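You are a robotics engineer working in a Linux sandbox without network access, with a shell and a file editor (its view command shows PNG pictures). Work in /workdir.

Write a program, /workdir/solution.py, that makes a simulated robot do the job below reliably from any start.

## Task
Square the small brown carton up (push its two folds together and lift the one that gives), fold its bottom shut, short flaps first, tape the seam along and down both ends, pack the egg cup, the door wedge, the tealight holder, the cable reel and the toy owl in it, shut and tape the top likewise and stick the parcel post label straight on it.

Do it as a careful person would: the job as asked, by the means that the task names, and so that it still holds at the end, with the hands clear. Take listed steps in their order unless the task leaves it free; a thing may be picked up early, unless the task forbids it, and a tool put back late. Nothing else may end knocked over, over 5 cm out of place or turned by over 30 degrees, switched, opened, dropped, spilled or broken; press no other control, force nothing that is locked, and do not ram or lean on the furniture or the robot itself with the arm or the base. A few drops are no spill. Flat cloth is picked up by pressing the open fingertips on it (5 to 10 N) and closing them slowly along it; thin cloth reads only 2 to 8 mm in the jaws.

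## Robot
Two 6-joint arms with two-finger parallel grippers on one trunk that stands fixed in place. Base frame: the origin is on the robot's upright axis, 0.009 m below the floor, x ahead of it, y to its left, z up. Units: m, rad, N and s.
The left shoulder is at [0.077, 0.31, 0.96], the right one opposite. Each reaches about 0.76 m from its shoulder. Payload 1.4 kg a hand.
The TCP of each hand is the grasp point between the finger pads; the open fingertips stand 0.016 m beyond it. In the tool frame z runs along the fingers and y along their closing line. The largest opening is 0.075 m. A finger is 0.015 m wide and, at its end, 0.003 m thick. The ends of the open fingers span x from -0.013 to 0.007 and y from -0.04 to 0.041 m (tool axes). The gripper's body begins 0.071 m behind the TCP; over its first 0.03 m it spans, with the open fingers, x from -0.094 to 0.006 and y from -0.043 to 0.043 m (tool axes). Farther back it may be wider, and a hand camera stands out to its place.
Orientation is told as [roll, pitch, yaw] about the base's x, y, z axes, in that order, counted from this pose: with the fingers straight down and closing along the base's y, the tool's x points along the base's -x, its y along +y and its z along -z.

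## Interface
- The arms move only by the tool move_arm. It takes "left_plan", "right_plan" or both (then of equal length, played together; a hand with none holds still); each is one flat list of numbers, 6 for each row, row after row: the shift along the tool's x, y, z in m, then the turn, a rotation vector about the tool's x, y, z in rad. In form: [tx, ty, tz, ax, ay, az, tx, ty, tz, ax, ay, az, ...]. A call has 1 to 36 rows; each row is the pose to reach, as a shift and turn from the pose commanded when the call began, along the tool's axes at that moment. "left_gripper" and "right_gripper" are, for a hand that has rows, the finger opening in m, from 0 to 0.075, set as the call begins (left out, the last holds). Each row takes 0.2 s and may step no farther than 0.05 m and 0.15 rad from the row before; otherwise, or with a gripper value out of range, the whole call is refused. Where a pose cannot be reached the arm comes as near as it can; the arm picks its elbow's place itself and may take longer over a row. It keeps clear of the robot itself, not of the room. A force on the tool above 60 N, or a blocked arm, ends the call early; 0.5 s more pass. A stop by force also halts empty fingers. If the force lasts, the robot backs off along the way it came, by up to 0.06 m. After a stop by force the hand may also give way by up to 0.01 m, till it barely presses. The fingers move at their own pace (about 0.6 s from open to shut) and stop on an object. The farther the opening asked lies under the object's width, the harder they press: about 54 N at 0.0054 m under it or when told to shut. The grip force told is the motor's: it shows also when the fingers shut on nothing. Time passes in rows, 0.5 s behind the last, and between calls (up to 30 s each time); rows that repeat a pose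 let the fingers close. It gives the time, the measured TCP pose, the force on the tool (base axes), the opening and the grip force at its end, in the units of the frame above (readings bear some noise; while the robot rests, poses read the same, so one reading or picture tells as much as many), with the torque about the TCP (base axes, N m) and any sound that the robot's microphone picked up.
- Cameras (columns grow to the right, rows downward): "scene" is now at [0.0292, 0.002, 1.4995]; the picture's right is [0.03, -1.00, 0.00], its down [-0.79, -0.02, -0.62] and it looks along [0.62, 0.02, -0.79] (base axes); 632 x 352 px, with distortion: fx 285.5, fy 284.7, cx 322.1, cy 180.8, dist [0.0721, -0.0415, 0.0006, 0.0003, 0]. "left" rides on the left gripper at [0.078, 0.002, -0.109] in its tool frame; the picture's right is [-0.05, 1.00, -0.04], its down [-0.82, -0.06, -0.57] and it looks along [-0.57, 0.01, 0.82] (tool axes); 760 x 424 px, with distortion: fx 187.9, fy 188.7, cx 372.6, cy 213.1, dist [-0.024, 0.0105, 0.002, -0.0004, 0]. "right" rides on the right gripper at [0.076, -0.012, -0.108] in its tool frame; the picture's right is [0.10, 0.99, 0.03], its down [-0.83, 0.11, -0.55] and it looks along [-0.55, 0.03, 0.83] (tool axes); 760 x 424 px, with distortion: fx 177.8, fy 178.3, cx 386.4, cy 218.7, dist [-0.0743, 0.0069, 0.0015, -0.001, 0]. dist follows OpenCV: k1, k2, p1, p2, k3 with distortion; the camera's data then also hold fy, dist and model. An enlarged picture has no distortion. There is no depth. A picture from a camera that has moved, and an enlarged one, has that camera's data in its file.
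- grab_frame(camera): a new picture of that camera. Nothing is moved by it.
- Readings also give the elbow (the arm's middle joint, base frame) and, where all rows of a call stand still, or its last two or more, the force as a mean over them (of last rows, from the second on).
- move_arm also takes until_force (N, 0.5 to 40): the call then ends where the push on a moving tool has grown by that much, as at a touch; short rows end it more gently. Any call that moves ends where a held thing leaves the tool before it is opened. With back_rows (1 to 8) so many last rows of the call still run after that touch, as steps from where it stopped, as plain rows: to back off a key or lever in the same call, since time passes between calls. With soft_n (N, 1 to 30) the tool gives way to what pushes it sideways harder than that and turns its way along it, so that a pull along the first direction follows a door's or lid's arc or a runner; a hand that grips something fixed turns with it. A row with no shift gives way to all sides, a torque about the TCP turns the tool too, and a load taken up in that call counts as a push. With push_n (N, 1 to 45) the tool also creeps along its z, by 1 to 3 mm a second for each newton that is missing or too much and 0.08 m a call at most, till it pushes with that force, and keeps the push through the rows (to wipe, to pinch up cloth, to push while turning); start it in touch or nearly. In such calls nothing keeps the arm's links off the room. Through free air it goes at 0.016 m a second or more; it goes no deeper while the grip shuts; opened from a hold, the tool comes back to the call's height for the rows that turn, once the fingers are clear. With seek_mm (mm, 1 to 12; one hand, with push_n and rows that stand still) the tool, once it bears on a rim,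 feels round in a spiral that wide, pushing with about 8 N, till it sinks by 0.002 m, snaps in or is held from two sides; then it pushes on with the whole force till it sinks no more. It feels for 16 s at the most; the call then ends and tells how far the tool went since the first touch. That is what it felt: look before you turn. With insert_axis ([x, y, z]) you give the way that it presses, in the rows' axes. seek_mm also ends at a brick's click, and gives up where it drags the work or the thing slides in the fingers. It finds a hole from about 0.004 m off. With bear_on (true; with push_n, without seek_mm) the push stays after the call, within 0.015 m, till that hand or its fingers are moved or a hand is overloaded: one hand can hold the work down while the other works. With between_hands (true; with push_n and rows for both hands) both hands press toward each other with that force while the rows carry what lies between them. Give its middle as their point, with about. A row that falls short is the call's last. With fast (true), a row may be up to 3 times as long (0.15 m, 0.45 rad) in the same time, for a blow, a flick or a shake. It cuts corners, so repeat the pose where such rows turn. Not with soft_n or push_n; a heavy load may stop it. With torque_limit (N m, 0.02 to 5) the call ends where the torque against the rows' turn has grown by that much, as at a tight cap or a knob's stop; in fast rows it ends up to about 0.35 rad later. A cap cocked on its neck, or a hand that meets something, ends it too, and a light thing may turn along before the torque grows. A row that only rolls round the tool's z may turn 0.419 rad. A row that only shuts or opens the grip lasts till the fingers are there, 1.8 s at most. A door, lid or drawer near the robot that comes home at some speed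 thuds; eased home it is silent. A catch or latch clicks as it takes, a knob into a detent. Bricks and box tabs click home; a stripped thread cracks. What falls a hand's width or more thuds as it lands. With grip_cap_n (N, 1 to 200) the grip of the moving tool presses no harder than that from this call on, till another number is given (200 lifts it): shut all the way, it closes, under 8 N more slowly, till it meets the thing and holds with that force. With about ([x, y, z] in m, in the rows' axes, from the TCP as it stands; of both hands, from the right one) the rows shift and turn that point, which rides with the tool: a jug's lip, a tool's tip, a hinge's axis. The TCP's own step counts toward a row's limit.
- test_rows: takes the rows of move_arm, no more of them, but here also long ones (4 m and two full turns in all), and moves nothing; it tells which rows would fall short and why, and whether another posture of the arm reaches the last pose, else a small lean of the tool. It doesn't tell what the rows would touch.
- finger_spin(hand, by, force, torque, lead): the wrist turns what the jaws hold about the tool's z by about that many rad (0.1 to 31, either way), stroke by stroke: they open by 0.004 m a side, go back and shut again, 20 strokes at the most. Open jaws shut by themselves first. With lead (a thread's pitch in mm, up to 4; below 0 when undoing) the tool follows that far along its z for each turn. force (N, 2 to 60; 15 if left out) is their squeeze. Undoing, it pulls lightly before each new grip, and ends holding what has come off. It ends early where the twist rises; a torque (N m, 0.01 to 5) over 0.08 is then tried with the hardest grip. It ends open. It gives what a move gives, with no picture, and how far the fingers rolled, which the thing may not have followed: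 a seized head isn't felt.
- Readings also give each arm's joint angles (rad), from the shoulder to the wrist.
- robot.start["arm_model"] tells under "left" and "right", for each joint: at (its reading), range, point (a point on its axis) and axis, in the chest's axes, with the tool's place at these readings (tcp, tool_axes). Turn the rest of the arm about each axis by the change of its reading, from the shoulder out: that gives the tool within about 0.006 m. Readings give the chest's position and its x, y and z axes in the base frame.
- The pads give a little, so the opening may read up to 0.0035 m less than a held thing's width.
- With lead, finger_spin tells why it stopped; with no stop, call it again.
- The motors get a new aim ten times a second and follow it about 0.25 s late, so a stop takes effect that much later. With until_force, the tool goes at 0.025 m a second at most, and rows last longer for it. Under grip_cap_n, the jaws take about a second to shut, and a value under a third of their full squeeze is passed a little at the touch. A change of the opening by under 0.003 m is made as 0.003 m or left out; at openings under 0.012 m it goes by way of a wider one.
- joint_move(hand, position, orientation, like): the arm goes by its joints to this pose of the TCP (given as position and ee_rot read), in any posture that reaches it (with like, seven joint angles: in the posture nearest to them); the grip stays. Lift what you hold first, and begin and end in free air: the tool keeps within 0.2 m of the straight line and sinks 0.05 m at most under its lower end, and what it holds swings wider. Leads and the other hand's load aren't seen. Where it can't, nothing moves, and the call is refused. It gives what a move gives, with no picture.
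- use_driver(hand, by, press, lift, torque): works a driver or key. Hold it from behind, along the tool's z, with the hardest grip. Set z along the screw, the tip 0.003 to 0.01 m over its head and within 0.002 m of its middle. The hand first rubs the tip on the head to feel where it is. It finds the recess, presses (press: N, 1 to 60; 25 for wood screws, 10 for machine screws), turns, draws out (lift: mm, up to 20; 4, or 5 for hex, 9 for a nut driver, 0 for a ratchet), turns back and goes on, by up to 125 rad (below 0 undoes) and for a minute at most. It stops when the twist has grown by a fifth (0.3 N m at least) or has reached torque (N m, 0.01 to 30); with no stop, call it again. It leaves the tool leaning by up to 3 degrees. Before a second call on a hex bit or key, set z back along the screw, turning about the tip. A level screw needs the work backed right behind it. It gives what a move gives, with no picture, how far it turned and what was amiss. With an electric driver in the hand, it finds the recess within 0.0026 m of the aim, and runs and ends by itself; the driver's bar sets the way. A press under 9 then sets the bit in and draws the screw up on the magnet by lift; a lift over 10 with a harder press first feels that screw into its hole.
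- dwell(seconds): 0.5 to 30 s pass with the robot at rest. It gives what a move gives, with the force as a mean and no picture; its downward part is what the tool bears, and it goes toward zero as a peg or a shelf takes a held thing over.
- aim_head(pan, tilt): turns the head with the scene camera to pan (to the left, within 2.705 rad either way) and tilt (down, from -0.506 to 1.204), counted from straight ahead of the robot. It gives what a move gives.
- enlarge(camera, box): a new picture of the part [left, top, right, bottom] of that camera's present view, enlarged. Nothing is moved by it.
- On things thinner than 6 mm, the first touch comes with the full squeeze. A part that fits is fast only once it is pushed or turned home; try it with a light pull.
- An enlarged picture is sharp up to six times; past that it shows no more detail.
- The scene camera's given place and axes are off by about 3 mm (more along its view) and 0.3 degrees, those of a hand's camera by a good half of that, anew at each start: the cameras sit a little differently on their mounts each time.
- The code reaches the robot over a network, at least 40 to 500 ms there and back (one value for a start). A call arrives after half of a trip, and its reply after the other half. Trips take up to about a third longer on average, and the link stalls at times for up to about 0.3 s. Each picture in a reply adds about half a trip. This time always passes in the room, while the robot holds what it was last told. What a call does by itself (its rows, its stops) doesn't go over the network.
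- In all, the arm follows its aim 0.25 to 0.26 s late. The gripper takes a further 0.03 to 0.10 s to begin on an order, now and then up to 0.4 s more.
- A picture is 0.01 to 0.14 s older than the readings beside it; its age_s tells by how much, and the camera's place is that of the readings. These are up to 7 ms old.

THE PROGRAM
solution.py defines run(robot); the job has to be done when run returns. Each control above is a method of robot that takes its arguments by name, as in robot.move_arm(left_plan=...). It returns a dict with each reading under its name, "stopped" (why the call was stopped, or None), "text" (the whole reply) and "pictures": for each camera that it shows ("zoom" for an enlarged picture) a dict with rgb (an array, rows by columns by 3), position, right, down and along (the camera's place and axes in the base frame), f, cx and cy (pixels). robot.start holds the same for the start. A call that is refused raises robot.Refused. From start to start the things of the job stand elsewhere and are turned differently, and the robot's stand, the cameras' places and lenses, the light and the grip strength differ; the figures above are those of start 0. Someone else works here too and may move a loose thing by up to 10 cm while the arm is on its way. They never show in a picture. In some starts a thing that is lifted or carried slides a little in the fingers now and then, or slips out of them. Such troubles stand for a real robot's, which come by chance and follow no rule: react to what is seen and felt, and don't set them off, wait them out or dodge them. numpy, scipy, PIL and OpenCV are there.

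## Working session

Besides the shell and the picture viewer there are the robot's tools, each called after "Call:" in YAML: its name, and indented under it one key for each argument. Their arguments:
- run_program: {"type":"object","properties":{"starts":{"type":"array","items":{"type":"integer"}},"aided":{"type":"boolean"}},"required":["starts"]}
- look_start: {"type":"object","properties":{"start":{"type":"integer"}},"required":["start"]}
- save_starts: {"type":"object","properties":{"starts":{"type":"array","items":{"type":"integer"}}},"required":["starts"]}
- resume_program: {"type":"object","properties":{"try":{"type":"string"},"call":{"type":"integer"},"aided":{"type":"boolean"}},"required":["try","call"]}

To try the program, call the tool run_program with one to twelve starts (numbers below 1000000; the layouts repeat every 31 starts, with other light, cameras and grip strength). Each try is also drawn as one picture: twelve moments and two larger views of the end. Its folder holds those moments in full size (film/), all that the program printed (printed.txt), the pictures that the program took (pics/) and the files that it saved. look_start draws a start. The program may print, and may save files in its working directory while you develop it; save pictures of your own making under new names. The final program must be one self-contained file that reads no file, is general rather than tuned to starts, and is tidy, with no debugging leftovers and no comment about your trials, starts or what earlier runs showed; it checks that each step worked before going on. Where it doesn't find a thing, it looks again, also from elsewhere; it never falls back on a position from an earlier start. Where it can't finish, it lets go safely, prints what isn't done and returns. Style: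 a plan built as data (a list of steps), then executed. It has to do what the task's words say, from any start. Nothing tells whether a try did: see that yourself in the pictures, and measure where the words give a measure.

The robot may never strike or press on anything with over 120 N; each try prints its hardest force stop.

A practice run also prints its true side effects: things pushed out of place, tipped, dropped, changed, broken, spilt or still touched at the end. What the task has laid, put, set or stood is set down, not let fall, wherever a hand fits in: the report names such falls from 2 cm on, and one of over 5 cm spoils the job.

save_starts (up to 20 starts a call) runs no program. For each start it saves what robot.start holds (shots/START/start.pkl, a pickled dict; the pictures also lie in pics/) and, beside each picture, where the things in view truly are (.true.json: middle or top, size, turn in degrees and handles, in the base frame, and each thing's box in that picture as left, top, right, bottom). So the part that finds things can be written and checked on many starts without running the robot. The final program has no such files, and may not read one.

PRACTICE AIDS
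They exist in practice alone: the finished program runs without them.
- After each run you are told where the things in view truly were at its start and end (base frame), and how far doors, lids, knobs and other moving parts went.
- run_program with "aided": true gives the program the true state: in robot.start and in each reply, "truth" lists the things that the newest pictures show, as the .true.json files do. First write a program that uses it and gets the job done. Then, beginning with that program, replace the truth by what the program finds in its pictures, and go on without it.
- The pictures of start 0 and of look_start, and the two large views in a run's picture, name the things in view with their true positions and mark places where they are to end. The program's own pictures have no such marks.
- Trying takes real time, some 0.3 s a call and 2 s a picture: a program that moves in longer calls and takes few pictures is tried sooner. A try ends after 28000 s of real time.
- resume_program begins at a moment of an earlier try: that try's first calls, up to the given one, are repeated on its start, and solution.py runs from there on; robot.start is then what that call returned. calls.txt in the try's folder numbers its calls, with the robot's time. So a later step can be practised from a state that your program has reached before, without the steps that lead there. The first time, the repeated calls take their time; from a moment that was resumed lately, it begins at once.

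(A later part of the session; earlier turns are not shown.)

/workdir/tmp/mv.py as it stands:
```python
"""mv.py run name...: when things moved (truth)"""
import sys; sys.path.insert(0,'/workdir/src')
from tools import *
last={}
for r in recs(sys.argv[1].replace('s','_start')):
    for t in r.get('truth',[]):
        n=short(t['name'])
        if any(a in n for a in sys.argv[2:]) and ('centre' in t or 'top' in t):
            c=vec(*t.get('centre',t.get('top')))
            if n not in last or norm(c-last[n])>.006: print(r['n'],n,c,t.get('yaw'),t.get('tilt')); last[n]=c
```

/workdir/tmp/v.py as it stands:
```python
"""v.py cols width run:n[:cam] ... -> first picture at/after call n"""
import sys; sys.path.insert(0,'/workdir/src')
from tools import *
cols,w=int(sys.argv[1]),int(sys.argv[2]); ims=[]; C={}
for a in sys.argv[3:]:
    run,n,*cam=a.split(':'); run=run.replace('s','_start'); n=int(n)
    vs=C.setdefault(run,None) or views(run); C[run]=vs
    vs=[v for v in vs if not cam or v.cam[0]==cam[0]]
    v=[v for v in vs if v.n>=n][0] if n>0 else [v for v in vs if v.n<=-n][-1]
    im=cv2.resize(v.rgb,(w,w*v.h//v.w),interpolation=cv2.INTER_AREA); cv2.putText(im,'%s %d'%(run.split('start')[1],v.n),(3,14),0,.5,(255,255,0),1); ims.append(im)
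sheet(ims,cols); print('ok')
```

```bash
cd /workdir && ./lg 072_start1016 200 | grep -av '^carton\|^ true' | tail -45; cd tmp; python3 mv.py 072s1016 gun | tail -20
```

```text
===== tape the top seam from the other end attempt 3 call 762 t 2286.8 cpu 114
gun None 0.00 []
gun None 0.00 []
gun [0.838 0.317 0.764 | 90.0 6.5 -154.2] 0.00 [0, 0]
gun None 0.00 []
gun [1.0281 -1.0476 0.776 125.7] 0.00 [0, 0]
XXXXX the tape gun is not to be seen call 771
>> [-0.4 0.5 1.6] [0.4 0.4 -2.2] [0.439, -0.192, 0.795] -93.0 90
===== tape the top seam from the other end attempt 3 call 774 t 2313.0 cpu 119
gun None 0.00 []
gun None 0.00 []
gun [1.0577 0.575 0.767 | 0.0 4.0 5.3] 0.00 [0, 0]
gun None 0.00 []
gun [1.0237 -1.1192 0.776 -0.8] 0.00 [0, 0]
XXXXX the tape gun is not to be seen call 783
>> [-0.7 0.5 2.8] [0.6 0.5 -1.9] [0.439, -0.192, 0.795] -93.0 90
===== tape the top seam from the other end attempt 3 call 786 t 2340.8 cpu 123
gun None 0.00 []
gun None 0.00 []
gun [0.966 0.511 0.767 | 0.0 4.0 12.1] 0.00 [0, 0]
gun None 0.00 []
gun [0.339 -0.688 0.776 59.5] 1.31 [481, 2399]
choose move_gun 1 [0.420 -0.620 0.776 58.0] [35 0 -1] [35.0, 0.0, -1.0] -0.03 [0.5 3 0 ]
gun [0.321 -0.681 0.776 -171.0] 0.00 [0, 0]
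gun [0.321 -0.681 0.776 -170.8] 0.00 [0, 0]
gun [0.859 0.453 0.767 | 0.0 4.0 2.0] 0.00 [0, 0]
gun [0.287 -0.954 0.776 -175.5] 0.66 [3, 10]
gun [0.989 -1.0168 0.776 163.0] 0.00 [-1, 0]
XXXXX the tape gun is not to be seen call 806
>> [0.5 0.3 2.1] [-0.3 -0.1 0.6] [0.439, -0.192, 0.795] -93.0 90
===== tape the top seam from the other end attempt 3 call 809 t 2401.8 cpu 135
gun [0.321 -0.679 0.776 -171.0] 0.00 [0, 0]
gun [0.322 -0.681 0.776 -172.3] 0.00 [0, 0]
gun [0.839 0.453 0.767 | 0.0 4.0 -3.7] 0.00 [0, 0]
gun None 0.00 []
gun [0.354 -0.678 0.776 58.0] 1.04 [114, 1082]
choose move_gun 1 [0.420 -0.620 0.776 58.0] [25 0 -1] [25.0, 0.0, -1.0] -0.25 [0.5 2.8 0 ]
gun [0.321 -0.678 0.776 -170.2] 0.00 [0, 0]
gun [0.323 -0.681 0.776 -170.7] 0.00 [0, 0]
gun [1.4303 0.778 0.776 30.5] 0.00 [0, 0]
gun [0.917 0.498 0.776 -158.1] 0.00 [0, 0]
gun [0.725 -0.987 0.767 | 0.0 4.0 7.8] 0.23 [0, 1]
XXXXX the tape gun is not to be seen call 829
>> [-0.5 -0.2 -0.2] [0.2 0 0.7] [0.439, -0.192, 0.795] -93.0 90
===== let go attempt 0 call 830 t 2468.3 cpu 150
598 blue tape gun [ 0.377 -0.709  0.831] -123.0 2
599 blue tape gun [ 0.444 -0.647  0.892] -149.0 38
601 blue tape gun [ 0.368 -0.457  0.918] 92.0 89
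607 blue tape gun [ 0.366 -0.431  0.922] 90.0 90
608 blue tape gun [ 0.365 -0.431  0.899] 89.0 90
609 blue tape gun [ 0.367 -0.38   1.002] 88.0 90
611 blue tape gun [ 0.37  -0.354  0.999] 125.0 89
613 blue tape gun [ 0.377 -0.228  1.   ] 149.0 89
614 blue tape gun [ 0.371 -0.3    1.106] 88.0 91
616 blue tape gun [ 0.441 -0.648  0.899] -149.0 38
617 blue tape gun [ 0.38  -0.714  0.827] -123.0 0
618 blue tape gun [ 0.38  -0.712  0.778] -122.0 1
619 blue tape gun [ 0.379 -0.71   0.772] -122.0 0
676 blue tape gun [ 0.377 -0.709  0.831] -122.0 2
677 blue tape gun [ 0.445 -0.642  0.887] -150.0 38
679 blue tape gun [ 0.352 -0.444  0.915] 88.0 90
685 blue tape gun [ 0.326 -0.788  0.839] -118.0 18
686 blue tape gun [ 0.324 -0.785  0.79 ] -118.0 20
687 blue tape gun [ 0.323 -0.784  0.783] -118.0 20
688 blue tape gun [ 0.309 -0.781  0.772] -122.0 0
```

```bash
cd /workdir && ./lg 072_start1016 200 | grep -av '^carton\|^ true' | grep -a -A28 'tape the top seam from the other end attempt 0'; python3 tmp/v.py 3 620 072s1016:680:s 072s1016:681:r 072s1016:682:s 072s1016:-695:s 072s1016:-700:s 072s1016:-705:r; grep -n "def see_gun" -A62 src/find.py
```

```text
===== tape the top seam from the other end attempt 0 call 665 t 2043.1 cpu 71
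gun [0.416 -0.628 0.776 57.7] 1.42 [1860, 7195]
gun [0.415 -0.627 0.776 57.7] 1.43 [1914, 7401]
gun [0.419 -0.621 0.776 58.5] 1.38 [660, 11670]
hover tape gun [4 6 0] 0.8
take right tape gun 0.021 0.023 [0 -1 0]
choose lay_strip l [0, 40] 0.00 
grasp [-10.2 -0.9 1.4] 0.011
fine [86.9 -3 26.3] 0.0009
XXXXX the tape gun has slid in the hand call 682
>> [0.1 -0.7 -0.4] [1.8 0.1 1 ] [0.439, -0.192, 0.795] -93.0 90
===== tape the top seam from the other end attempt 1 call 692 t 2110.0 cpu 74
gun [0.322 -0.679 0.776 -171.3] 0.00 [0, 0]
gun [0.322 -0.679 0.776 -171.2] 0.00 [0, 0]
gun [1.0342 0.635 0.767 | 0.0 4.0 12.8] 0.00 [0, 0]
gun None 0.00 []
gun [0.392 -0.829 0.776 -15.4] 0.00 [0, 0]
XXXXX the tape gun is not to be seen call 701
>> [-0.1 0.3 1.7] [0.4 0.3 -0.9] [0.439, -0.192, 0.795] -93.0 90
===== tape the top seam from the other end attempt 2 call 704 t 2140.1 cpu 80
gun [0.323 -0.682 0.776 -170.3] 0.00 [0, 0]
gun [0.321 -0.679 0.776 -169.9] 0.00 [0, 0]
gun [1.0136 0.535 0.764 | 90.0 6.5 -149.4] 0.00 [0, 0]
gun [0.372 -0.618 0.776 -112.3] 0.80 [0, 188]
gun [0.352 -0.677 0.776 58.6] 1.28 [789, 3628]
choose move_gun 1 [0.420 -0.620 0.776 58.0] [25 0 -1] [25.0, 0.0, -1.0] -0.51 [0.3 2.5 0 ]
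gun [0.324 -0.683 0.776 -170.9] 0.00 [0, 0]
gun [0.323 -0.683 0.776 -170.0] 0.00 [0, 0]
gun [0.868 0.312 0.764 | 90.0 6.5 -160.4] 0.00 [0, 0]
ok
279:def see_gun(view, level, table, last, least):
280-    """Tries the gun on each blue patch, in each way that it can lie; gives the pose that explains most blue and tape."""
281-    tally, fits = gun_tally(view, level), []
282-    blues = patches(view, opened(coloured(view, level, BLUE), 3), level + 0.03, 0.0006, 0.012)
283-    for handle in sorted(blues, key=lambda patch: min(patch.size) / max(patch.size)):
284-        stubby = max(handle.size) < 1.3 * min(handle.size)
285-        if table.distance(handle.pose.p) > 0.09 or stubby and any(share > least for _, share, _ in fits):
286-            continue
287-        for lying, turn in itertools.product(GUN_SIDES, np.arange(0, 360, 45 if stubby else 180) * DEG):
288-            def pose(x):
289-                return level_pose(*handle.pose.p[:2] + x[:2], level, bearing(handle.pose.R[:, 0]) + turn + 10 * x[2]) * lying
290-
291-            gun = pose(climb(lambda x: (tally(pose(x)) * GUN_GAINS).sum(), np.zeros(3)))
292-            counts = tally(gun)
293-            shares = (counts * (GUN_GAINS > 0)).sum(1) / (counts[:, 1:].sum(1) + 0.03 * counts[2:, 1:].sum() + 10)
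294-            share = min(shares[2] / 0.62, shares[3] / 0.45)
295-            unturned = last is not None and last.angle_to(gun) < 25 * DEG
296-            fits.append(((counts * GUN_GAINS).sum() * share * (1.5 if unturned else 1), share, gun))
297-    _, share, gun = max(fits, key=lambda fit: fit[0], default=(0, 0, None))
298-    log('gun', gun, '%.2f' % share, sorted(int(f[0]) for f in fits)[-2:])  # DEV
299-    return gun if share > least else None
300-
301-
302-def see_grasp(close, far, level, hand, grasp):
303-    """What has become of this grasp: the head sees whether the gun has slid far in the jaws, the hand's camera a small slide."""
304-    def slid(x):
305-        return grasp * Pose([x[0], 0, x[1]], rotv([sum(x[3:4]), 10 * x[2], sum(x[4:])]))
306-
307-    def gain(x):
308-        return (tally(hand * slid(x).inv()) * GUN_GAINS).sum()
309-
310-    tally = gun_tally(far, level)
311-    x = climb(gain, max(itertools.product(np.arange(-0.1, 0.015, 0.01), (0, -0.012), np.arange(-0.03, 0.11, 0.01)), key=gain))
312-    log('grasp', np.round(x * vec(1000, 1000, 573), 1), '%.3f' % norm(slid(x).local(AXLE) - grasp.local(AXLE)))  # DEV
313-    blues = outlines(opened(coloured(close, level, BLUE), 3))
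314-    if blues and norm(slid(x).local(AXLE) - grasp.local(AXLE)) < 0.025:
315-        close.arms = np.zeros((0, 3)), np.zeros(0)
316-        x, _ = fit_hulls(close, [Patch(close, max(blues, key=cv2.contourArea), level)],
317-                         lambda x: [(hand * slid(x).inv()).at(HUB)], vec(.01, .005, .05, .02, .02))
318-        log('fine', np.round(x[:3] * vec(1000, 1000, 573), 1), '%.4f' % _)  # DEV
319-    return slid(x)
320-
321-
322-# The label's axes: the origin in its middle, x from the end that is pinched to the other and z out of its print.
323-LABEL_LENGTH, FEEDER_HEIGHT = 0.114, 0.075
324-LABEL_HULL = np.vstack([ring(0.006, 0) + corner for corner in Box(Pose(np.zeros(3)), (0.051, 0.032, 0)).corners()[::2]])
325-
326-
327-def paper(view, level, height, least, most):
328-    """White patches with their print filled in and thin spurs taken off."""
329-    mask = bridged(white(view, level), 4 * millimetre(view, level))
330-    cv2.drawContours(mask, outlines(mask), -1, 1, -1)
331-    return patches(view, opened(mask, 12 * millimetre(view, level)), height, least, most)
332-
333-
334-def see_label(view, level, height, ahead, others=()):
335-    """The label lying level at about this height, with its x more or less this way, and no part of these other things."""
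336-    fits = []
337-    for patch in paper(view, level, height, 0.005, 0.012):
338-        if ray_depths(view.pose.p, (patch.pose.p - view.pose.p)[None], others)[0] < 1.1:
339-            continue
340-
341-        def pose(x):
```

View /workdir/tmp/a.png

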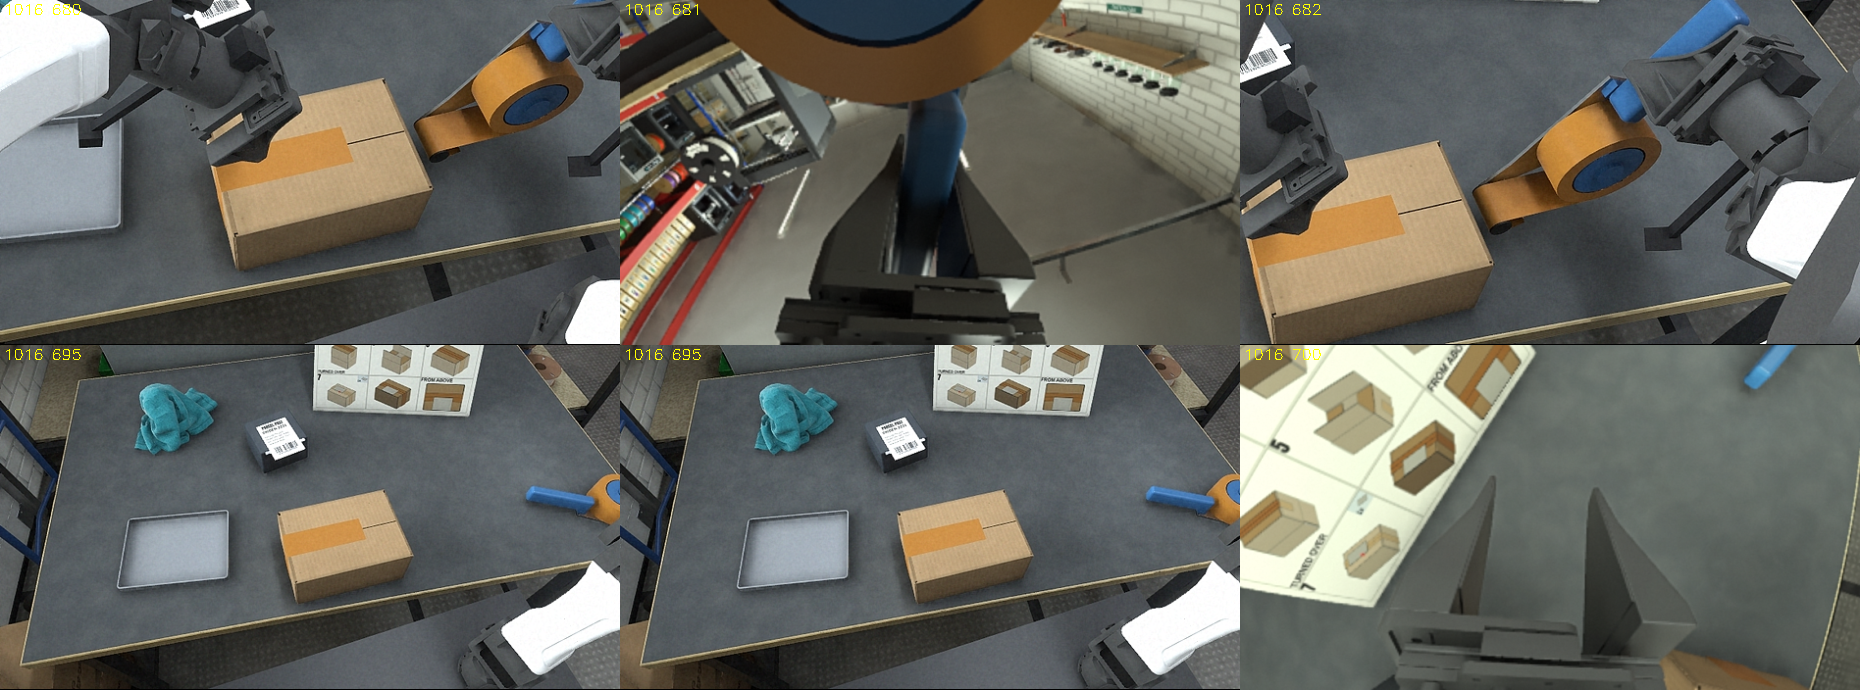

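```bash
cd /workdir && ./lg 072_start1018 170 | grep -av '^carton\|^ true' | grep -a -A60 'pack the door wedge attempt 0' | head -80; cd tmp; python3 mv.py 072s1018 wedge | tail; cat ../src/pack.py
```

```text
===== pack the door wedge attempt 0 call 391 t 1281.8 cpu 49
item door wedge [0.728 0.185 0.767] 0.0023
choose grip_for_packing r [0, 30] 1301.00 [1000 1000]
pass over left (200, 46, 0) [2.3 1301.01]
item door wedge [0.728 0.185 0.767] 0.0023
item door wedge [0.781 -0.870 0.763] 0.0002
hover door wedge [64 -1046 -5] 39.2
XXXXX the door wedge has been moved call 395
>> [0.8 -0.1 -0.8] [0.3 0.5 -0.8] [0.316, -0.338, 0.8] 93.0 90
===== pack the door wedge attempt 1 call 399 t 1297.4 cpu 50
item door wedge [0.728 0.182 0.767] 0.0032
item door wedge [1.1369 -1.0093 0.763] 0.0025
choose grip_for_packing r [180, 30] 1300.08 [1000.1 1000.1]
pass over left (0, 10, 0) [1300.07 1300.12]
item door wedge None 1.0000
item door wedge None 1.0000
item door wedge [0.728 0.182 0.767] 0.0032
item door wedge [0.728 0.185 0.767] 0.0023
XXXXX the left arm cannot reach there call 406
>> [-0.8 -0.3 -0.5] [0 0 -0.1] [0.316, -0.338, 0.8] 93.0 90
===== pack the door wedge attempt 2 call 409 t 1301.1 cpu 51
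item door wedge [0.728 0.182 0.767] 0.0032
item door wedge [0.728 0.185 0.767] 0.0023
choose grip_for_packing r [180, 30] 1301.34 [1000.3 1000 ]
pass over left (200, 46, 0) [2.39 1301.16]
item door wedge [0.728 0.185 0.767] 0.0023
item door wedge [0.780 -0.868 0.763] 0.0002
hover door wedge [63 -1044 -5] 39.8
XXXXX the door wedge has been moved call 415
>> [0.7 -0.1 -0.7] [0 0 0] [0.316, -0.338, 0.8] 93.0 90
===== pack the door wedge attempt 3 call 419 t 1317.3 cpu 53
item door wedge [0.728 0.182 0.767] 0.0032
item door wedge [1.1352 -1.0081 0.763] 0.0025
choose grip_for_packing r [0, 30] 1300.22 [1000.1 1000.2]
pass over left (180, 16, 0) [1300.24 1300.3 ]
item door wedge None 1.0000
item door wedge None 1.0000
item door wedge [0.728 0.182 0.767] 0.0032
item door wedge [0.728 0.186 0.767] 0.0023
XXXXX the left arm cannot reach there call 426
>> [-0.7 -0.4 -2.9] [0 0 0] [0.316, -0.338, 0.8] 93.0 90
===== pack the door wedge attempt 3 call 429 t 1321.0 cpu 54
item door wedge [0.728 0.182 0.767] 0.0032
item door wedge [0.728 0.186 0.767] 0.0023
choose grip_for_packing r [180, 30] 1301.46 [1000.1 1000.4]
pass over left (200, 46, 0) [2.36 1301.27]
item door wedge [0.728 0.185 0.767] 0.0023
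item door wedge [0.788 -0.907 0.763] 0.0003
hover door wedge [71 -1084 -5] 39.2
XXXXX the door wedge has been moved call 435
>> [0.3 0 -0.1] [0 0 0] [0.316, -0.338, 0.8] 93.0 90
===== pack the door wedge attempt 3 call 439 t 1337.0 cpu 56
item door wedge [0.728 0.182 0.767] 0.0032
item door wedge [1.1242 -1.0174 0.763] 0.0018
choose grip_for_packing r [180, 30] 1300.36 [1000.3 1000.1]
pass over left (0, 4, 0) [1300.31 1300.06]
item door wedge None 1.0000
item door wedge None 1.0000
item door wedge [0.728 0.182 0.767] 0.0032
item door wedge [0.728 0.185 0.767] 0.0023
XXXXX the left arm cannot reach there call 446
1 door wedge [0.723 0.182 0.766] -21.0 0
from tape import *  # LOCAL

# ---------------------------------------------------------------- packing

# Where each thing goes on the carton's floor; the tilt along the carton at which the hand fits in with it there;
# how high over its foot the fingertips can still hold it; the lean across the carton that keeps the wrist off the far flap.
SLOTS = {'egg cup': (0.005, -0.008, 0, 0.014, 5), 'door wedge': (0.053, 0.034, 30, 0.013, 9),
         'tealight holder': (-0.056, -0.031, 32, 0.008, -3), 'cable reel': (0.058, -0.031, 32, 0.012, -3),
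         'toy owl': (-0.04, 0.038, 22, 0.011, 10)}


def gripping(item, yaw, tilt, roll=0, height=0.009, along=0.0):
    """The hand on a thing from above, tilted toward its camera's side, which faces this yaw in the thing's axes."""
    side = item.pose.R @ heading(yaw * DEG)
    R = rot(side, roll * DEG) @ axes(leaning(-side, tilt * DEG), side)
    height = max(height - 0.015 * abs(R[2, 1]), 0.001 + abs(R[2, 1]) * (item.half[1] + 0.004))
    return Pose(item.pose.at(along, 0, height - 0.016 * R[2, 2] - item.half[2]), R)


def grip_yaws(bench, name, item):
    """The sides that a thing can be taken from, each with how little room the fingertips have there."""
    yaws, others = {}, [box for other, box in bench.items.items() if other != name]
    long = item.half[0] > 1.5 * item.half[1]
    for yaw in (-20, 0, 20, 160, 180, 200) if long else range(0, 360, 15):
        tips = item.pose.at(np.outer((-1, 1), (item.half[1] + 0.014) * heading((yaw + 90) * DEG)))
        gaps = [np.maximum(box.distance(tips), norm((tips - box.pose.p)[:, :2]) - box.half[0]).min() for box in others]
        insets = (bench.tray.half - np.abs(bench.tray.pose.local(tips)))[:, :2].min(1)
        gaps.append(max(0, insets.min() - 0.009, -insets.max() - 0.003))
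        yaws[yaw] = min(shortfall(min(gaps), 0.012), 2) + (0.3 if long and yaw % 180 else 0)
    return yaws, others


def grip_for_packing(bench, name, item):
    """The right hand's best side for a thing, at the tilt that it is packed with, and its cost."""
    tilt, (yaws, others) = SLOTS[name][2], grip_yaws(bench, name, item)
    return choose(bench.rig, 'right', {(yaw, tilt): cost for yaw, cost in yaws.items()},
                  lambda *o: [gripping(item, *o), gripping(item, *o).moved(0.07 * UP)], 0.075, [others] * 2, ('table', 'tray', 'arm', *ITEMS))


def take_item(bench, hand, name, *grip):
    take_up(bench, hand, name, lambda hand=None: bench.find_item(name, hand), lambda item: gripping(item, *grip),
            2 * bench.items[name].half[1], 14)


def pass_over(bench, name):
    """The hand that reaches a thing better sets it down where the right one can take it for packing."""
    rig, item = bench.rig, bench.items[name]
    yaws, others = grip_yaws(bench, name, item)
    spot = bench.free_spot(bench.packing_spot + (0.01, 0.22), 0.07, 0.06, [name])
    hold = SLOTS[name][3], item.half[1] - item.half[0]

    def set_down(turn):
        return Box(level_pose(*spot, bench.level + item.half[2], turn * DEG), item.half)

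    def best(hand, options, pose):
        return choose(rig, hand, options, lambda *o: [pose(*o), pose(*o).moved(0.07 * UP)], 0.075,
                      [others + rig.obstacles['table'] + [bench.tray]] * 2, ('table', 'tray', 'arm', *ITEMS))

    grips = {(yaw, tilt, roll, *hold): abs(tilt - 15) / 100 + abs(roll) / 30 + yaws[yaw]
             for yaw in yaws for tilt in range(-20, 56, 6) for roll in range(-40, 41, 10)}
    picks = {hand: best(hand, grips, lambda *o: gripping(item, *o)) for hand in HANDS}
    hand = 'right' if picks['right'][1] < picks['left'][1] - 0.4 else 'left'
    grip = picks[hand][0]
    (turn,), _ = best(hand, {(turn - grip[0],): grip_for_packing(bench, name, set_down(turn))[1] for turn in range(45, 256, 15)},
                      lambda turn: gripping(set_down(turn), *grip))
    log('pass over', hand, grip[:3], np.round([picks[h][1] for h in HANDS], 2))  # DEV
    take_item(bench, hand, name, *grip)
    lay_down(bench, hand, gripping(set_down(turn), *grip))
    rig.park()


def way_in(bench, pose):
    """Poses that lead down to this one in the carton, keeping the hand off its flaps as far as there is room."""
    rig, carton = bench.rig, bench.carton
    middles, radii = rig.balls('right', rig.arm['right'].inverse([pose])[0][0])
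    local, inner = carton.pose.local(middles), vec(Carton.LENGTH, Carton.WIDTH) / 2
    way = []
    for lift, margins in ((0.2, (.03, .03)), (0.16, (.03, .03)), (0.125, (.02, .03)), (0.09, (.02, .02)), (0.06, (.02, .01))):
        low = local[:, 2] - radii + min(lift, 0.16) < Carton.HEIGHT / 2 + Carton.FLAP + 0.02
        least = margins - inner - (local[low, :2] - radii[low, None]).min(0)
        most = inner - margins - (local[low, :2] + radii[low, None]).max(0)
        shift = np.where(least < most, np.clip(0, least, most), (least + most) / 2)
        way.append(pose.moved(carton.pose.R @ np.r_[shift, lift]))
    return way + [pose.moved(0.045 * UP), pose.moved(-0.003 * UP)]


def put_in(bench, name):
    rig, carton, half = bench.rig, bench.carton, bench.items[name].half
    x, y, tilt, _, lean = SLOTS[name]
    slot = Box(Pose(np.r_[carton.pose.at(x, y, 0)[:2], bench.level + 0.008 + half[2]], carton.lid().R), half)
    way = way_in(bench, gripping(slot, 180 * (x > 0), tilt).turned(carton.pose.R[:, 0], lean * DEG))
    rig.travel('right', way[0])
    bench.confirm_carton()
    bench.confirm_load('right')
    gone = way[:1]
    try:
        for pose in way[1:]:
            rig.move({'right': pose}, step=0.012, rest=1)
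            state(bench, np.round((rig.pose('right').p - pose.p) * 1000))  # DEV
            require(rig.pose('right').p[2] < pose.p[2] + 0.018, 'the hand has caught on the carton')
            gone.append(pose)
        rig.grip('right', min(0.075, rig.width('right') + 0.012))
        bench.let_go('right', way[-1])
    finally:
        rig.move({'right': gone[::-1]}, step=0.015)


def is_packed(bench, name):
    """Whether the right hand's camera sees the thing in the carton."""
    carton = bench.carton
    floor = carton.pose.at([(x, y, -0.02) for x in (-0.07, 0, 0.07) for y in (-0.04, 0.04)])
    view = bench.hand_view('right', floor, UP, carton.panels())
    bench.rig.park()
    colour = DEEP_YELLOW if ITEMS[name][0] is YELLOW else ITEMS[name][0]
    found = patches(view, opened(coloured(view, bench.level, colour), 3), floor[0, 2], 0.0003, 0.008)
    log('packed?', name, [(np.round(carton.pose.local(p.pose.p)[:2], 3), round(p.area, 4)) for p in found], true_item(bench, name))  # DEV
    return any(np.all(np.abs(carton.pose.local(patch.pose.p)[:2]) < (0.115, 0.08)) for patch in found)


def pack(bench, name):
    if not bench.attempt or see_item(bench.overview(), bench.level, name, bench.floor) or not is_packed(bench, name):
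        set_carton(bench, bench.packing_spot, ACROSS, 0.035)
        bench.rig.park()
        if bench.attempt:
            bench.find_tray(bench.tray.pose.p)
        grip, cost = grip_for_packing(bench, name, bench.find_item(name))
        if cost > 0.6 or bench.attempt and bench.tray.distance(bench.items[name].pose.p) < 0.03:
            pass_over(bench, name)
            grip, cost = grip_for_packing(bench, name, bench.find_item(name))
        bench.find_carton()
        take_item(bench, 'right', name, *grip)
        put_in(bench, name)
        require(is_packed(bench, name), 'the %s is not to be seen in the carton' % name)
    del bench.items[name]
    bench.rig.obstacles.pop(name, None)
    bench.find_carton()
```

```bash
cd /workdir && python3 tmp/v.py 3 620 072s1018:-393:s 072s1018:-395:l 072s1018:-401:s 072s1018:-402:s 072s1018:-404:s 072s1018:-406:s; grep -n "^ITEMS" -B12 -A62 src/find.py
```

```text
ok
186-        place = view.on_level(view.project(carton.pose.p), carton.pose.p[2] + x[2]) + vec(*x[:2], 0)
187-        return flat_carton(*place[:2], level + x[2], bearing(carton.pose.R[:, 0]) + x[3])
188-
189-    x, share = fit_outline([view], level, lambda x: model(x).panels(), vec(.02, .02, .03, .1), (0.06, 0.03, 0.012, 0.006, 0.004))
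190-    return (level + x[2], model(x)) if share > 0.6 else None
191-
192-
193-def turned_part(*rings):
194-    return np.vstack([ring(*r) for r in rings])
195-
196-
197-# Each thing's colour and the points of its hull, from the middle of its foot.
198:ITEMS = {'egg cup': (YELLOW, turned_part((.02, 0), (.023, .042))),
199-         'door wedge': (BLUE, vec(*[(x, y, z) for x, z in ((-.04, 0), (-.04, .032), (.04, 0), (.04, .003)) for y in (-.017, .017)])),
200-         'tealight holder': (PINK, turned_part((.024, 0), (.0275, .012), (.0225, .031))),
201-         'cable reel': (GREEN, turned_part((.026, 0), (.026, .026))),
202-         'toy owl': (PURPLE, turned_part((.014, .003), (.02, .014), (.02, .024), (.016, .034), (.008, .041)))}
203-
204-
205-def see_item(view, level, name, floor, like=None):
206-    """A box round the thing; floor(eye, point) gives the height that it would stand at, or None where it cannot be.
207-
208-    A wedge's outline can fit both ways round; then it is taken to point like the given box."""
209-    colour, hull = ITEMS[name]
210-    half, fits = np.ptp(hull, axis=0) / 2, []
211-    long = int(half[0] > 1.5 * half[1])
212-    masks = [bridged(opened(coloured(view, level, colour + vec(0, 0, more)), 3), 12 * millimetre(view, level)) for more in (0, 0.12)]
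213-    for patch in (patch for mask in masks for patch in patches(view, mask, level + half[2], 0.0004, 0.008)):
214-        foot = floor(view.pose.p, patch.pose.p)
215-        for turn in () if foot is None else (0, math.pi)[:1 + long]:
216-            def pose(x):
217-                return level_pose(*patch.pose.p[:2] + x[:2], foot, long * (bearing(patch.pose.R[:, 0]) + turn + x[2]))
218-
219-            x, misfit = fit_hulls(view, [patch], lambda x: [pose(x).at(hull * (1 + x[3]))], vec(.03, .03, 1, .03))
220-            misfit += 0.003 * bool(long and like and like.pose.angle_to(pose(x)) > 150 * DEG)
221-            fits.append((misfit + 0.02 * abs(x[3]), Box(pose(x) * Pose(half * UP), half * (1 + x[3]))))
222-    misfit, box = min(fits, key=lambda fit: fit[0], default=(1, None))
223-    log('item', name, box and box.pose.p, '%.4f' % misfit)  # DEV
224-    return box if misfit < 0.009 else None
225-
226-
227-# The gun's axes: the origin in its handle, x toward its roller and z along its roll's axle.
228-AXLE = vec(0.127, 0.0265, 0)
229-HUB = AXLE + ring(0.0357, 0.028)
230-GUN_BALLS = np.array([[x, 0, 0, .021] for x in (-.045, -.015, .015, .05)] +
231-                     [[.129 + .028 * math.cos(a), .0265 + .028 * math.sin(a), 0, .033] for a in np.arange(6) * math.pi / 3] +
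232-                     [[.19, -.015, -.005, .026], [.225, -.025, .012, .02], [.225, -.025, -.012, .02]])
233-GUN_HEIGHT, GUN_WEIGHT = 0.029, 5.2
234-
235-# Its parts: each one's layer along z, its colour (1 steel, 2 blue, 3 tape) and the points of its hull.
236-GUN_PARTS = [(-2, 1, np.c_[vec((.055, -.02), (.055, .036), (.16, .036), (.24, -.035), (.16, -.027)), np.full(5, -0.027)]),
237-             (-1, 2, AXLE + ring(0.0357, -0.025)), (1, 2, HUB), (0, 3, AXLE + turned_part((.053, -.024), (.053, .026))),
238-             (0, 2, Box(Pose([0.005, 0, 0.002]), (0.063, 0.0105, 0.0155)).corners()),
239-             *[(0, 3, vec(*[(x, y, z) for x, y in ribbon for z in (-0.024, 0.024)]))
240-               for ribbon in (((0.247, -0.028), (0.226, -0.006)), ((0.226, -0.042), (0.171, 0.056)))]]
241-
242-# What a pixel of each colour (none, steel, blue, tape) gains where it is seen hidden, plain, blue, card brown or tape brown.
243-GUN_GAINS = vec((0, 0, 0, 0, 0), (0, 0, -.5, 0, -.5), (0, -1.5, 1.5, -1.5, -1.5), (0, -1, -1, .5, 1))
244-
245-# How it can lie: on its side plate, with that on top, or on either edge.
246-GUN_SIDES = [Pose(height * UP, rot(LEFT, -rise * DEG) @ rot(AHEAD, roll * DEG))
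247-             for height, rise, roll in ((GUN_HEIGHT, 0, 0), (0.02, 4, 180), (0.017, 6.5, 90), (0.031, 22, -90))]
248-
249-
250-def gun_boxes(gun):
251-    return [Box(gun * Pose([.005, 0, 0]), (.066, .013, .018)), Box(gun * Pose([.125, .0265, 0]), (.057, .053, .029)),
252-            Box(gun * Pose([.21, -.015, 0]), (.04, .032, .029))]
253-
254-
255-def painted_gun(view, gun):
256-    """The gun's colours in a picture of half the size."""
257-    eye, canvas = gun.local(view.pose.p), np.zeros((view.h // 2, view.w // 2), np.uint8)
258-    for _, colour, points in sorted(GUN_PARTS, key=lambda part: part[0] * np.sign(eye[2]) - norm(part[2].mean(0) - eye)):
259-        corners = np.clip(8 * view.project(gun.at(points)) - 8, -1e5, 1e5).astype(np.int32)
260-        cv2.fillConvexPoly(canvas, cv2.convexHull(corners), colour, shift=4)
```

View /workdir/tmp/a.png

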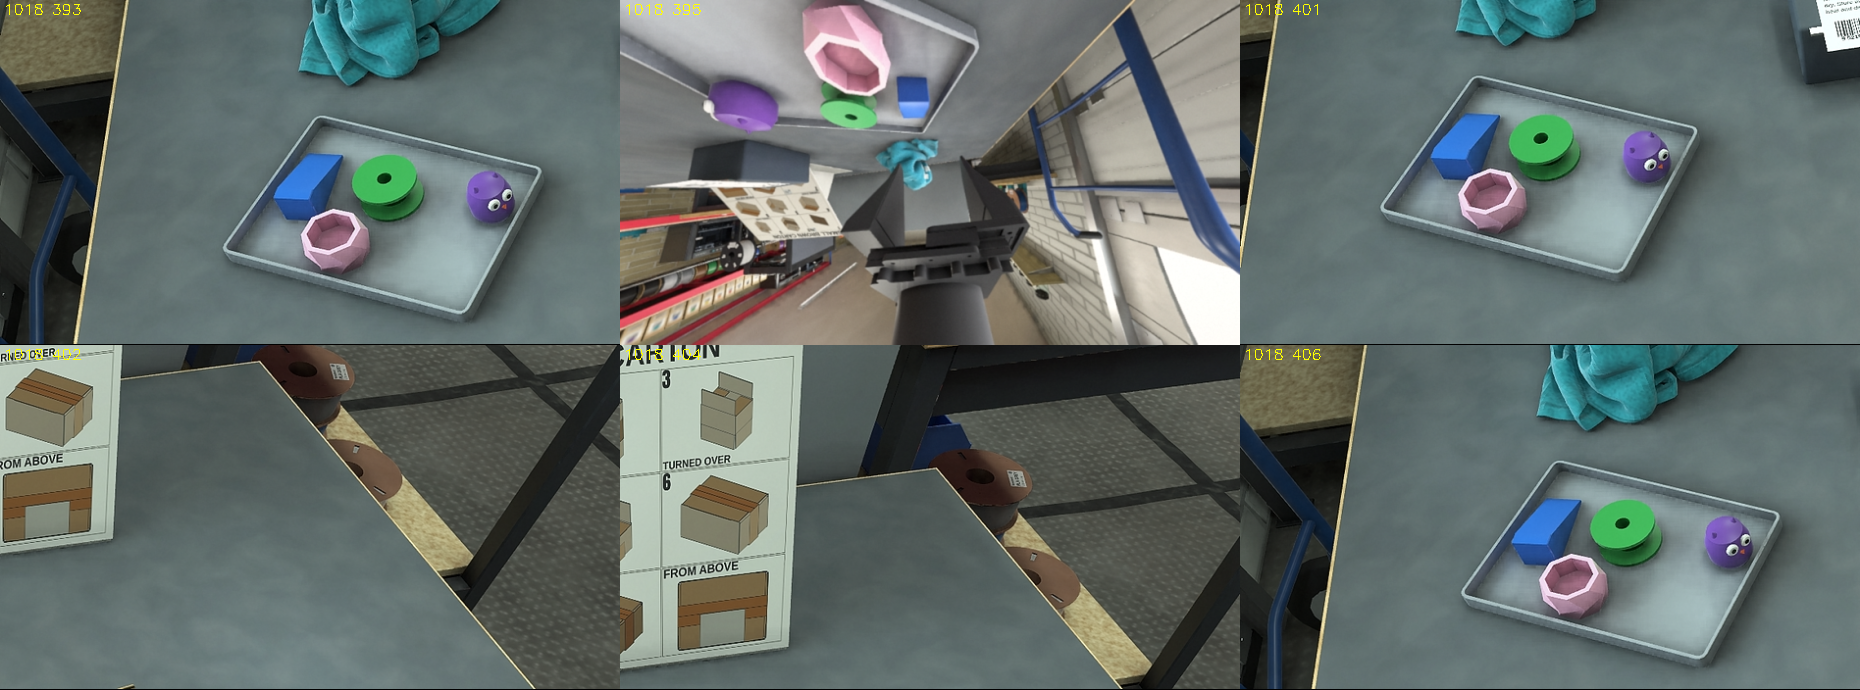

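```bash
cd /workdir && ./lg 072_start1019 170 | grep -av '^carton\|^ true\|^>>' | grep -a -A200 'put the tape gun back attempt 0' | head -90; cd tmp; python3 mv.py 072s1019 gun | awk 'NR==1 || $1>740' | head -60
```

```text
===== put the tape gun back attempt 0 call 841 t 2448.3 cpu 87
gun [0.480 -0.553 0.768 66.3] 1.39 [1868, 10336]
choose move_gun 1 [0.482 -0.559 0.768 -135.9] [15 0 1] [15.0, 0.0, 1.0] -0.90 [0 2.1 0 ]
gun [0.481 -0.553 0.768 65.9] 1.37 [1854, 10192]
gun [0.479 -0.556 0.768 66.9] 1.47 [182, 17206]
hover tape gun [-1 -3 0] 1.0
take right tape gun 0.021 0.023 [1 0 3]
 !! stopped in row 23 (right hand): the held thing left the tool; the commanded pose is now the measured one
XXXXX the move was stopped: stopped in row 23 (right hand): the held thing left the tool; the commanded pose is now the measured one call 851
===== put the tape gun back attempt 1 call 855 t 2477.9 cpu 90
gun [0.669 -0.644 0.768 -27.5] 1.38 [673, 4474]
choose drag_gun r [0, 15, 0, -1] 0.68 
 !! stopped in row 3 (right hand): the held thing left the tool; the commanded pose is now the measured one
XXXXX the move was stopped: stopped in row 3 (right hand): the held thing left the tool; the commanded pose is now the measured one call 859
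===== put the tape gun back attempt 2 call 864 t 2493.4 cpu 92
gun [0.672 -0.365 0.768 54.0] 1.40 [2090, 5706]
choose move_gun 1 [0.482 -0.559 0.768 -135.9] [-5 32 1] [-5.0, 0.0, 1.0] 1.17 [1.6 4.2 0 ]
gun [0.673 -0.365 0.768 54.2] 1.39 [2187, 8834]
gun [0.671 -0.367 0.768 55.6] 1.39 [564, 13250]
hover tape gun [-1 -2 0] 1.3
take right tape gun 0.021 0.023 [4 -1 5]
 !! heard: thud | stopped in row 30 (right hand): the held thing left the tool; the commanded pose is now the measured one
XXXXX the move was stopped: stopped in row 30 (right hand): the held thing left the tool; the commanded pose is now the measured one call 874
===== put the tape gun back attempt 3 call 879 t 2527.1 cpu 96
gun [0.734 -0.511 0.768 -92.4] 1.35 [1832, 4982]
choose move_gun 1 [0.482 -0.559 0.768 -135.9] [5 292 1] [5.0, 292.0, 1.0] 10.23 [5.6 13.2 0 ]
gun [0.732 -0.512 0.768 -93.0] 1.33 [1923, 7346]
gun [0.783 -0.391 0.770 | -90.0 22.0 -33.0] 1.40 [1224, 1264]
hover tape gun [15 101 21] 96.1
XXXXX the tape gun has been moved call 883
===== put the tape gun back attempt 3 call 887 t 2548.0 cpu 105
gun [0.733 -0.511 0.768 -92.4] 1.34 [1955, 4954]
choose drag_gun r [0, 0, 0, -1] 1120.79 [1000.4 1000.1 0.4 0.2 0.4]
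XXXXX the tape gun lies out of reach call 888
===== put the tape gun back attempt 3 call 891 t 2551.4 cpu 107
gun [0.734 -0.511 0.768 -91.8] 1.35 [1731, 7531]
choose drag_gun r [0, 0, 0, -1] 1120.43 [1000.1 1000.1 0 0.2 0.1]
XXXXX the tape gun lies out of reach call 892
===== put the tape gun back attempt 3 call 895 t 2554.9 cpu 110
gun [0.732 -0.511 0.768 -93.0] 1.33 [1700, 7421]
choose drag_gun r [0, 0, 0, -1] 1120.73 [1000.4 1000 0.2 0.4 0 ]
XXXXX the tape gun lies out of reach call 896
===== put the tape gun back attempt 3 call 899 t 2558.4 cpu 112
gun [0.734 -0.511 0.768 -91.8] 1.35 [1875, 7463]
choose move_gun 1 [0.482 -0.559 0.768 -135.9] [5 292 1] [5.0, 292.0, 1.0] 9.70 [5.4 12.7 0 ]
gun [0.734 -0.511 0.768 -91.9] 1.35 [1873, 7478]
gun [0.835 -0.401 0.759 | 0.0 4.0 -29.8] 1.08 [488, 1194]
hover tape gun [62 88 -1] 177.9
XXXXX the tape gun has been moved call 903
===== put the tape gun back attempt 3 call 907 t 2578.7 cpu 121
gun [0.732 -0.511 0.768 -92.8] 1.34 [1943, 4939]
choose drag_gun r [0, -15, 0, -1] 1120.96 [1000.3 1000.2 0.4 0.2 0.1]
XXXXX the tape gun lies out of reach call 908
===== put the tape gun back attempt 3 call 911 t 2582.4 cpu 124
gun [0.734 -0.511 0.768 -91.8] 1.35 [1901, 7510]
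choose drag_gun r [0, 0, 0, -1] 1120.72 [1000.1 1000.2 0.4 0.3 0.4]
XXXXX the tape gun lies out of reach call 912
===== let go attempt 0 call 913 t 2582.4 cpu 126
1 blue tape gun [ 0.534 -0.486  0.765] 44.0 0
762 blue tape gun [ 0.454 -0.709  0.765] -80.0 0
768 blue tape gun [ 0.452 -0.706  0.824] -79.0 1
769 blue tape gun [ 0.455 -0.655  0.82 ] -114.0 2
770 blue tape gun [ 0.457 -0.656  0.772] -114.0 2
771 blue tape gun [ 0.453 -0.654  0.767] -114.0 1
783 blue tape gun [ 0.447 -0.651  0.826] -113.0 1
784 blue tape gun [ 0.552 -0.582  0.874] -142.0 38
786 blue tape gun [ 0.442 -0.44   0.918] 96.0 91
792 blue tape gun [ 0.441 -0.415  0.92 ] 101.0 89
793 blue tape gun [ 0.441 -0.414  0.899] 99.0 90
794 blue tape gun [ 0.435 -0.359  1.002] 100.0 90
796 blue tape gun [ 0.433 -0.332  0.994] 173.0 88
798 blue tape gun [ 0.416 -0.205  0.995] -164.0 88
799 blue tape gun [ 0.42  -0.28   1.099] 98.0 90
801 blue tape gun [ 0.559 -0.58   0.892] -140.0 40
802 blue tape gun [ 0.457 -0.651  0.808] -114.0 1
803 blue tape gun [ 0.461 -0.653  0.773] -114.0 1
804 blue tape gun [ 0.458 -0.65   0.765] -114.0 0
850 blue tape gun [ 0.454 -0.649  0.823] -113.0 1
851 blue tape gun [ 0.58  -0.624  0.766] 151.0 1
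859 blue tape gun [ 0.634 -0.456  0.765] -126.0 0
872 blue tape gun [ 0.63 -0.45  0.78] -128.0 33
873 blue tape gun [ 0.627 -0.45   0.838] -128.0 32
874 blue tape gun [ 0.721 -0.425  0.765] 88.0 1
```

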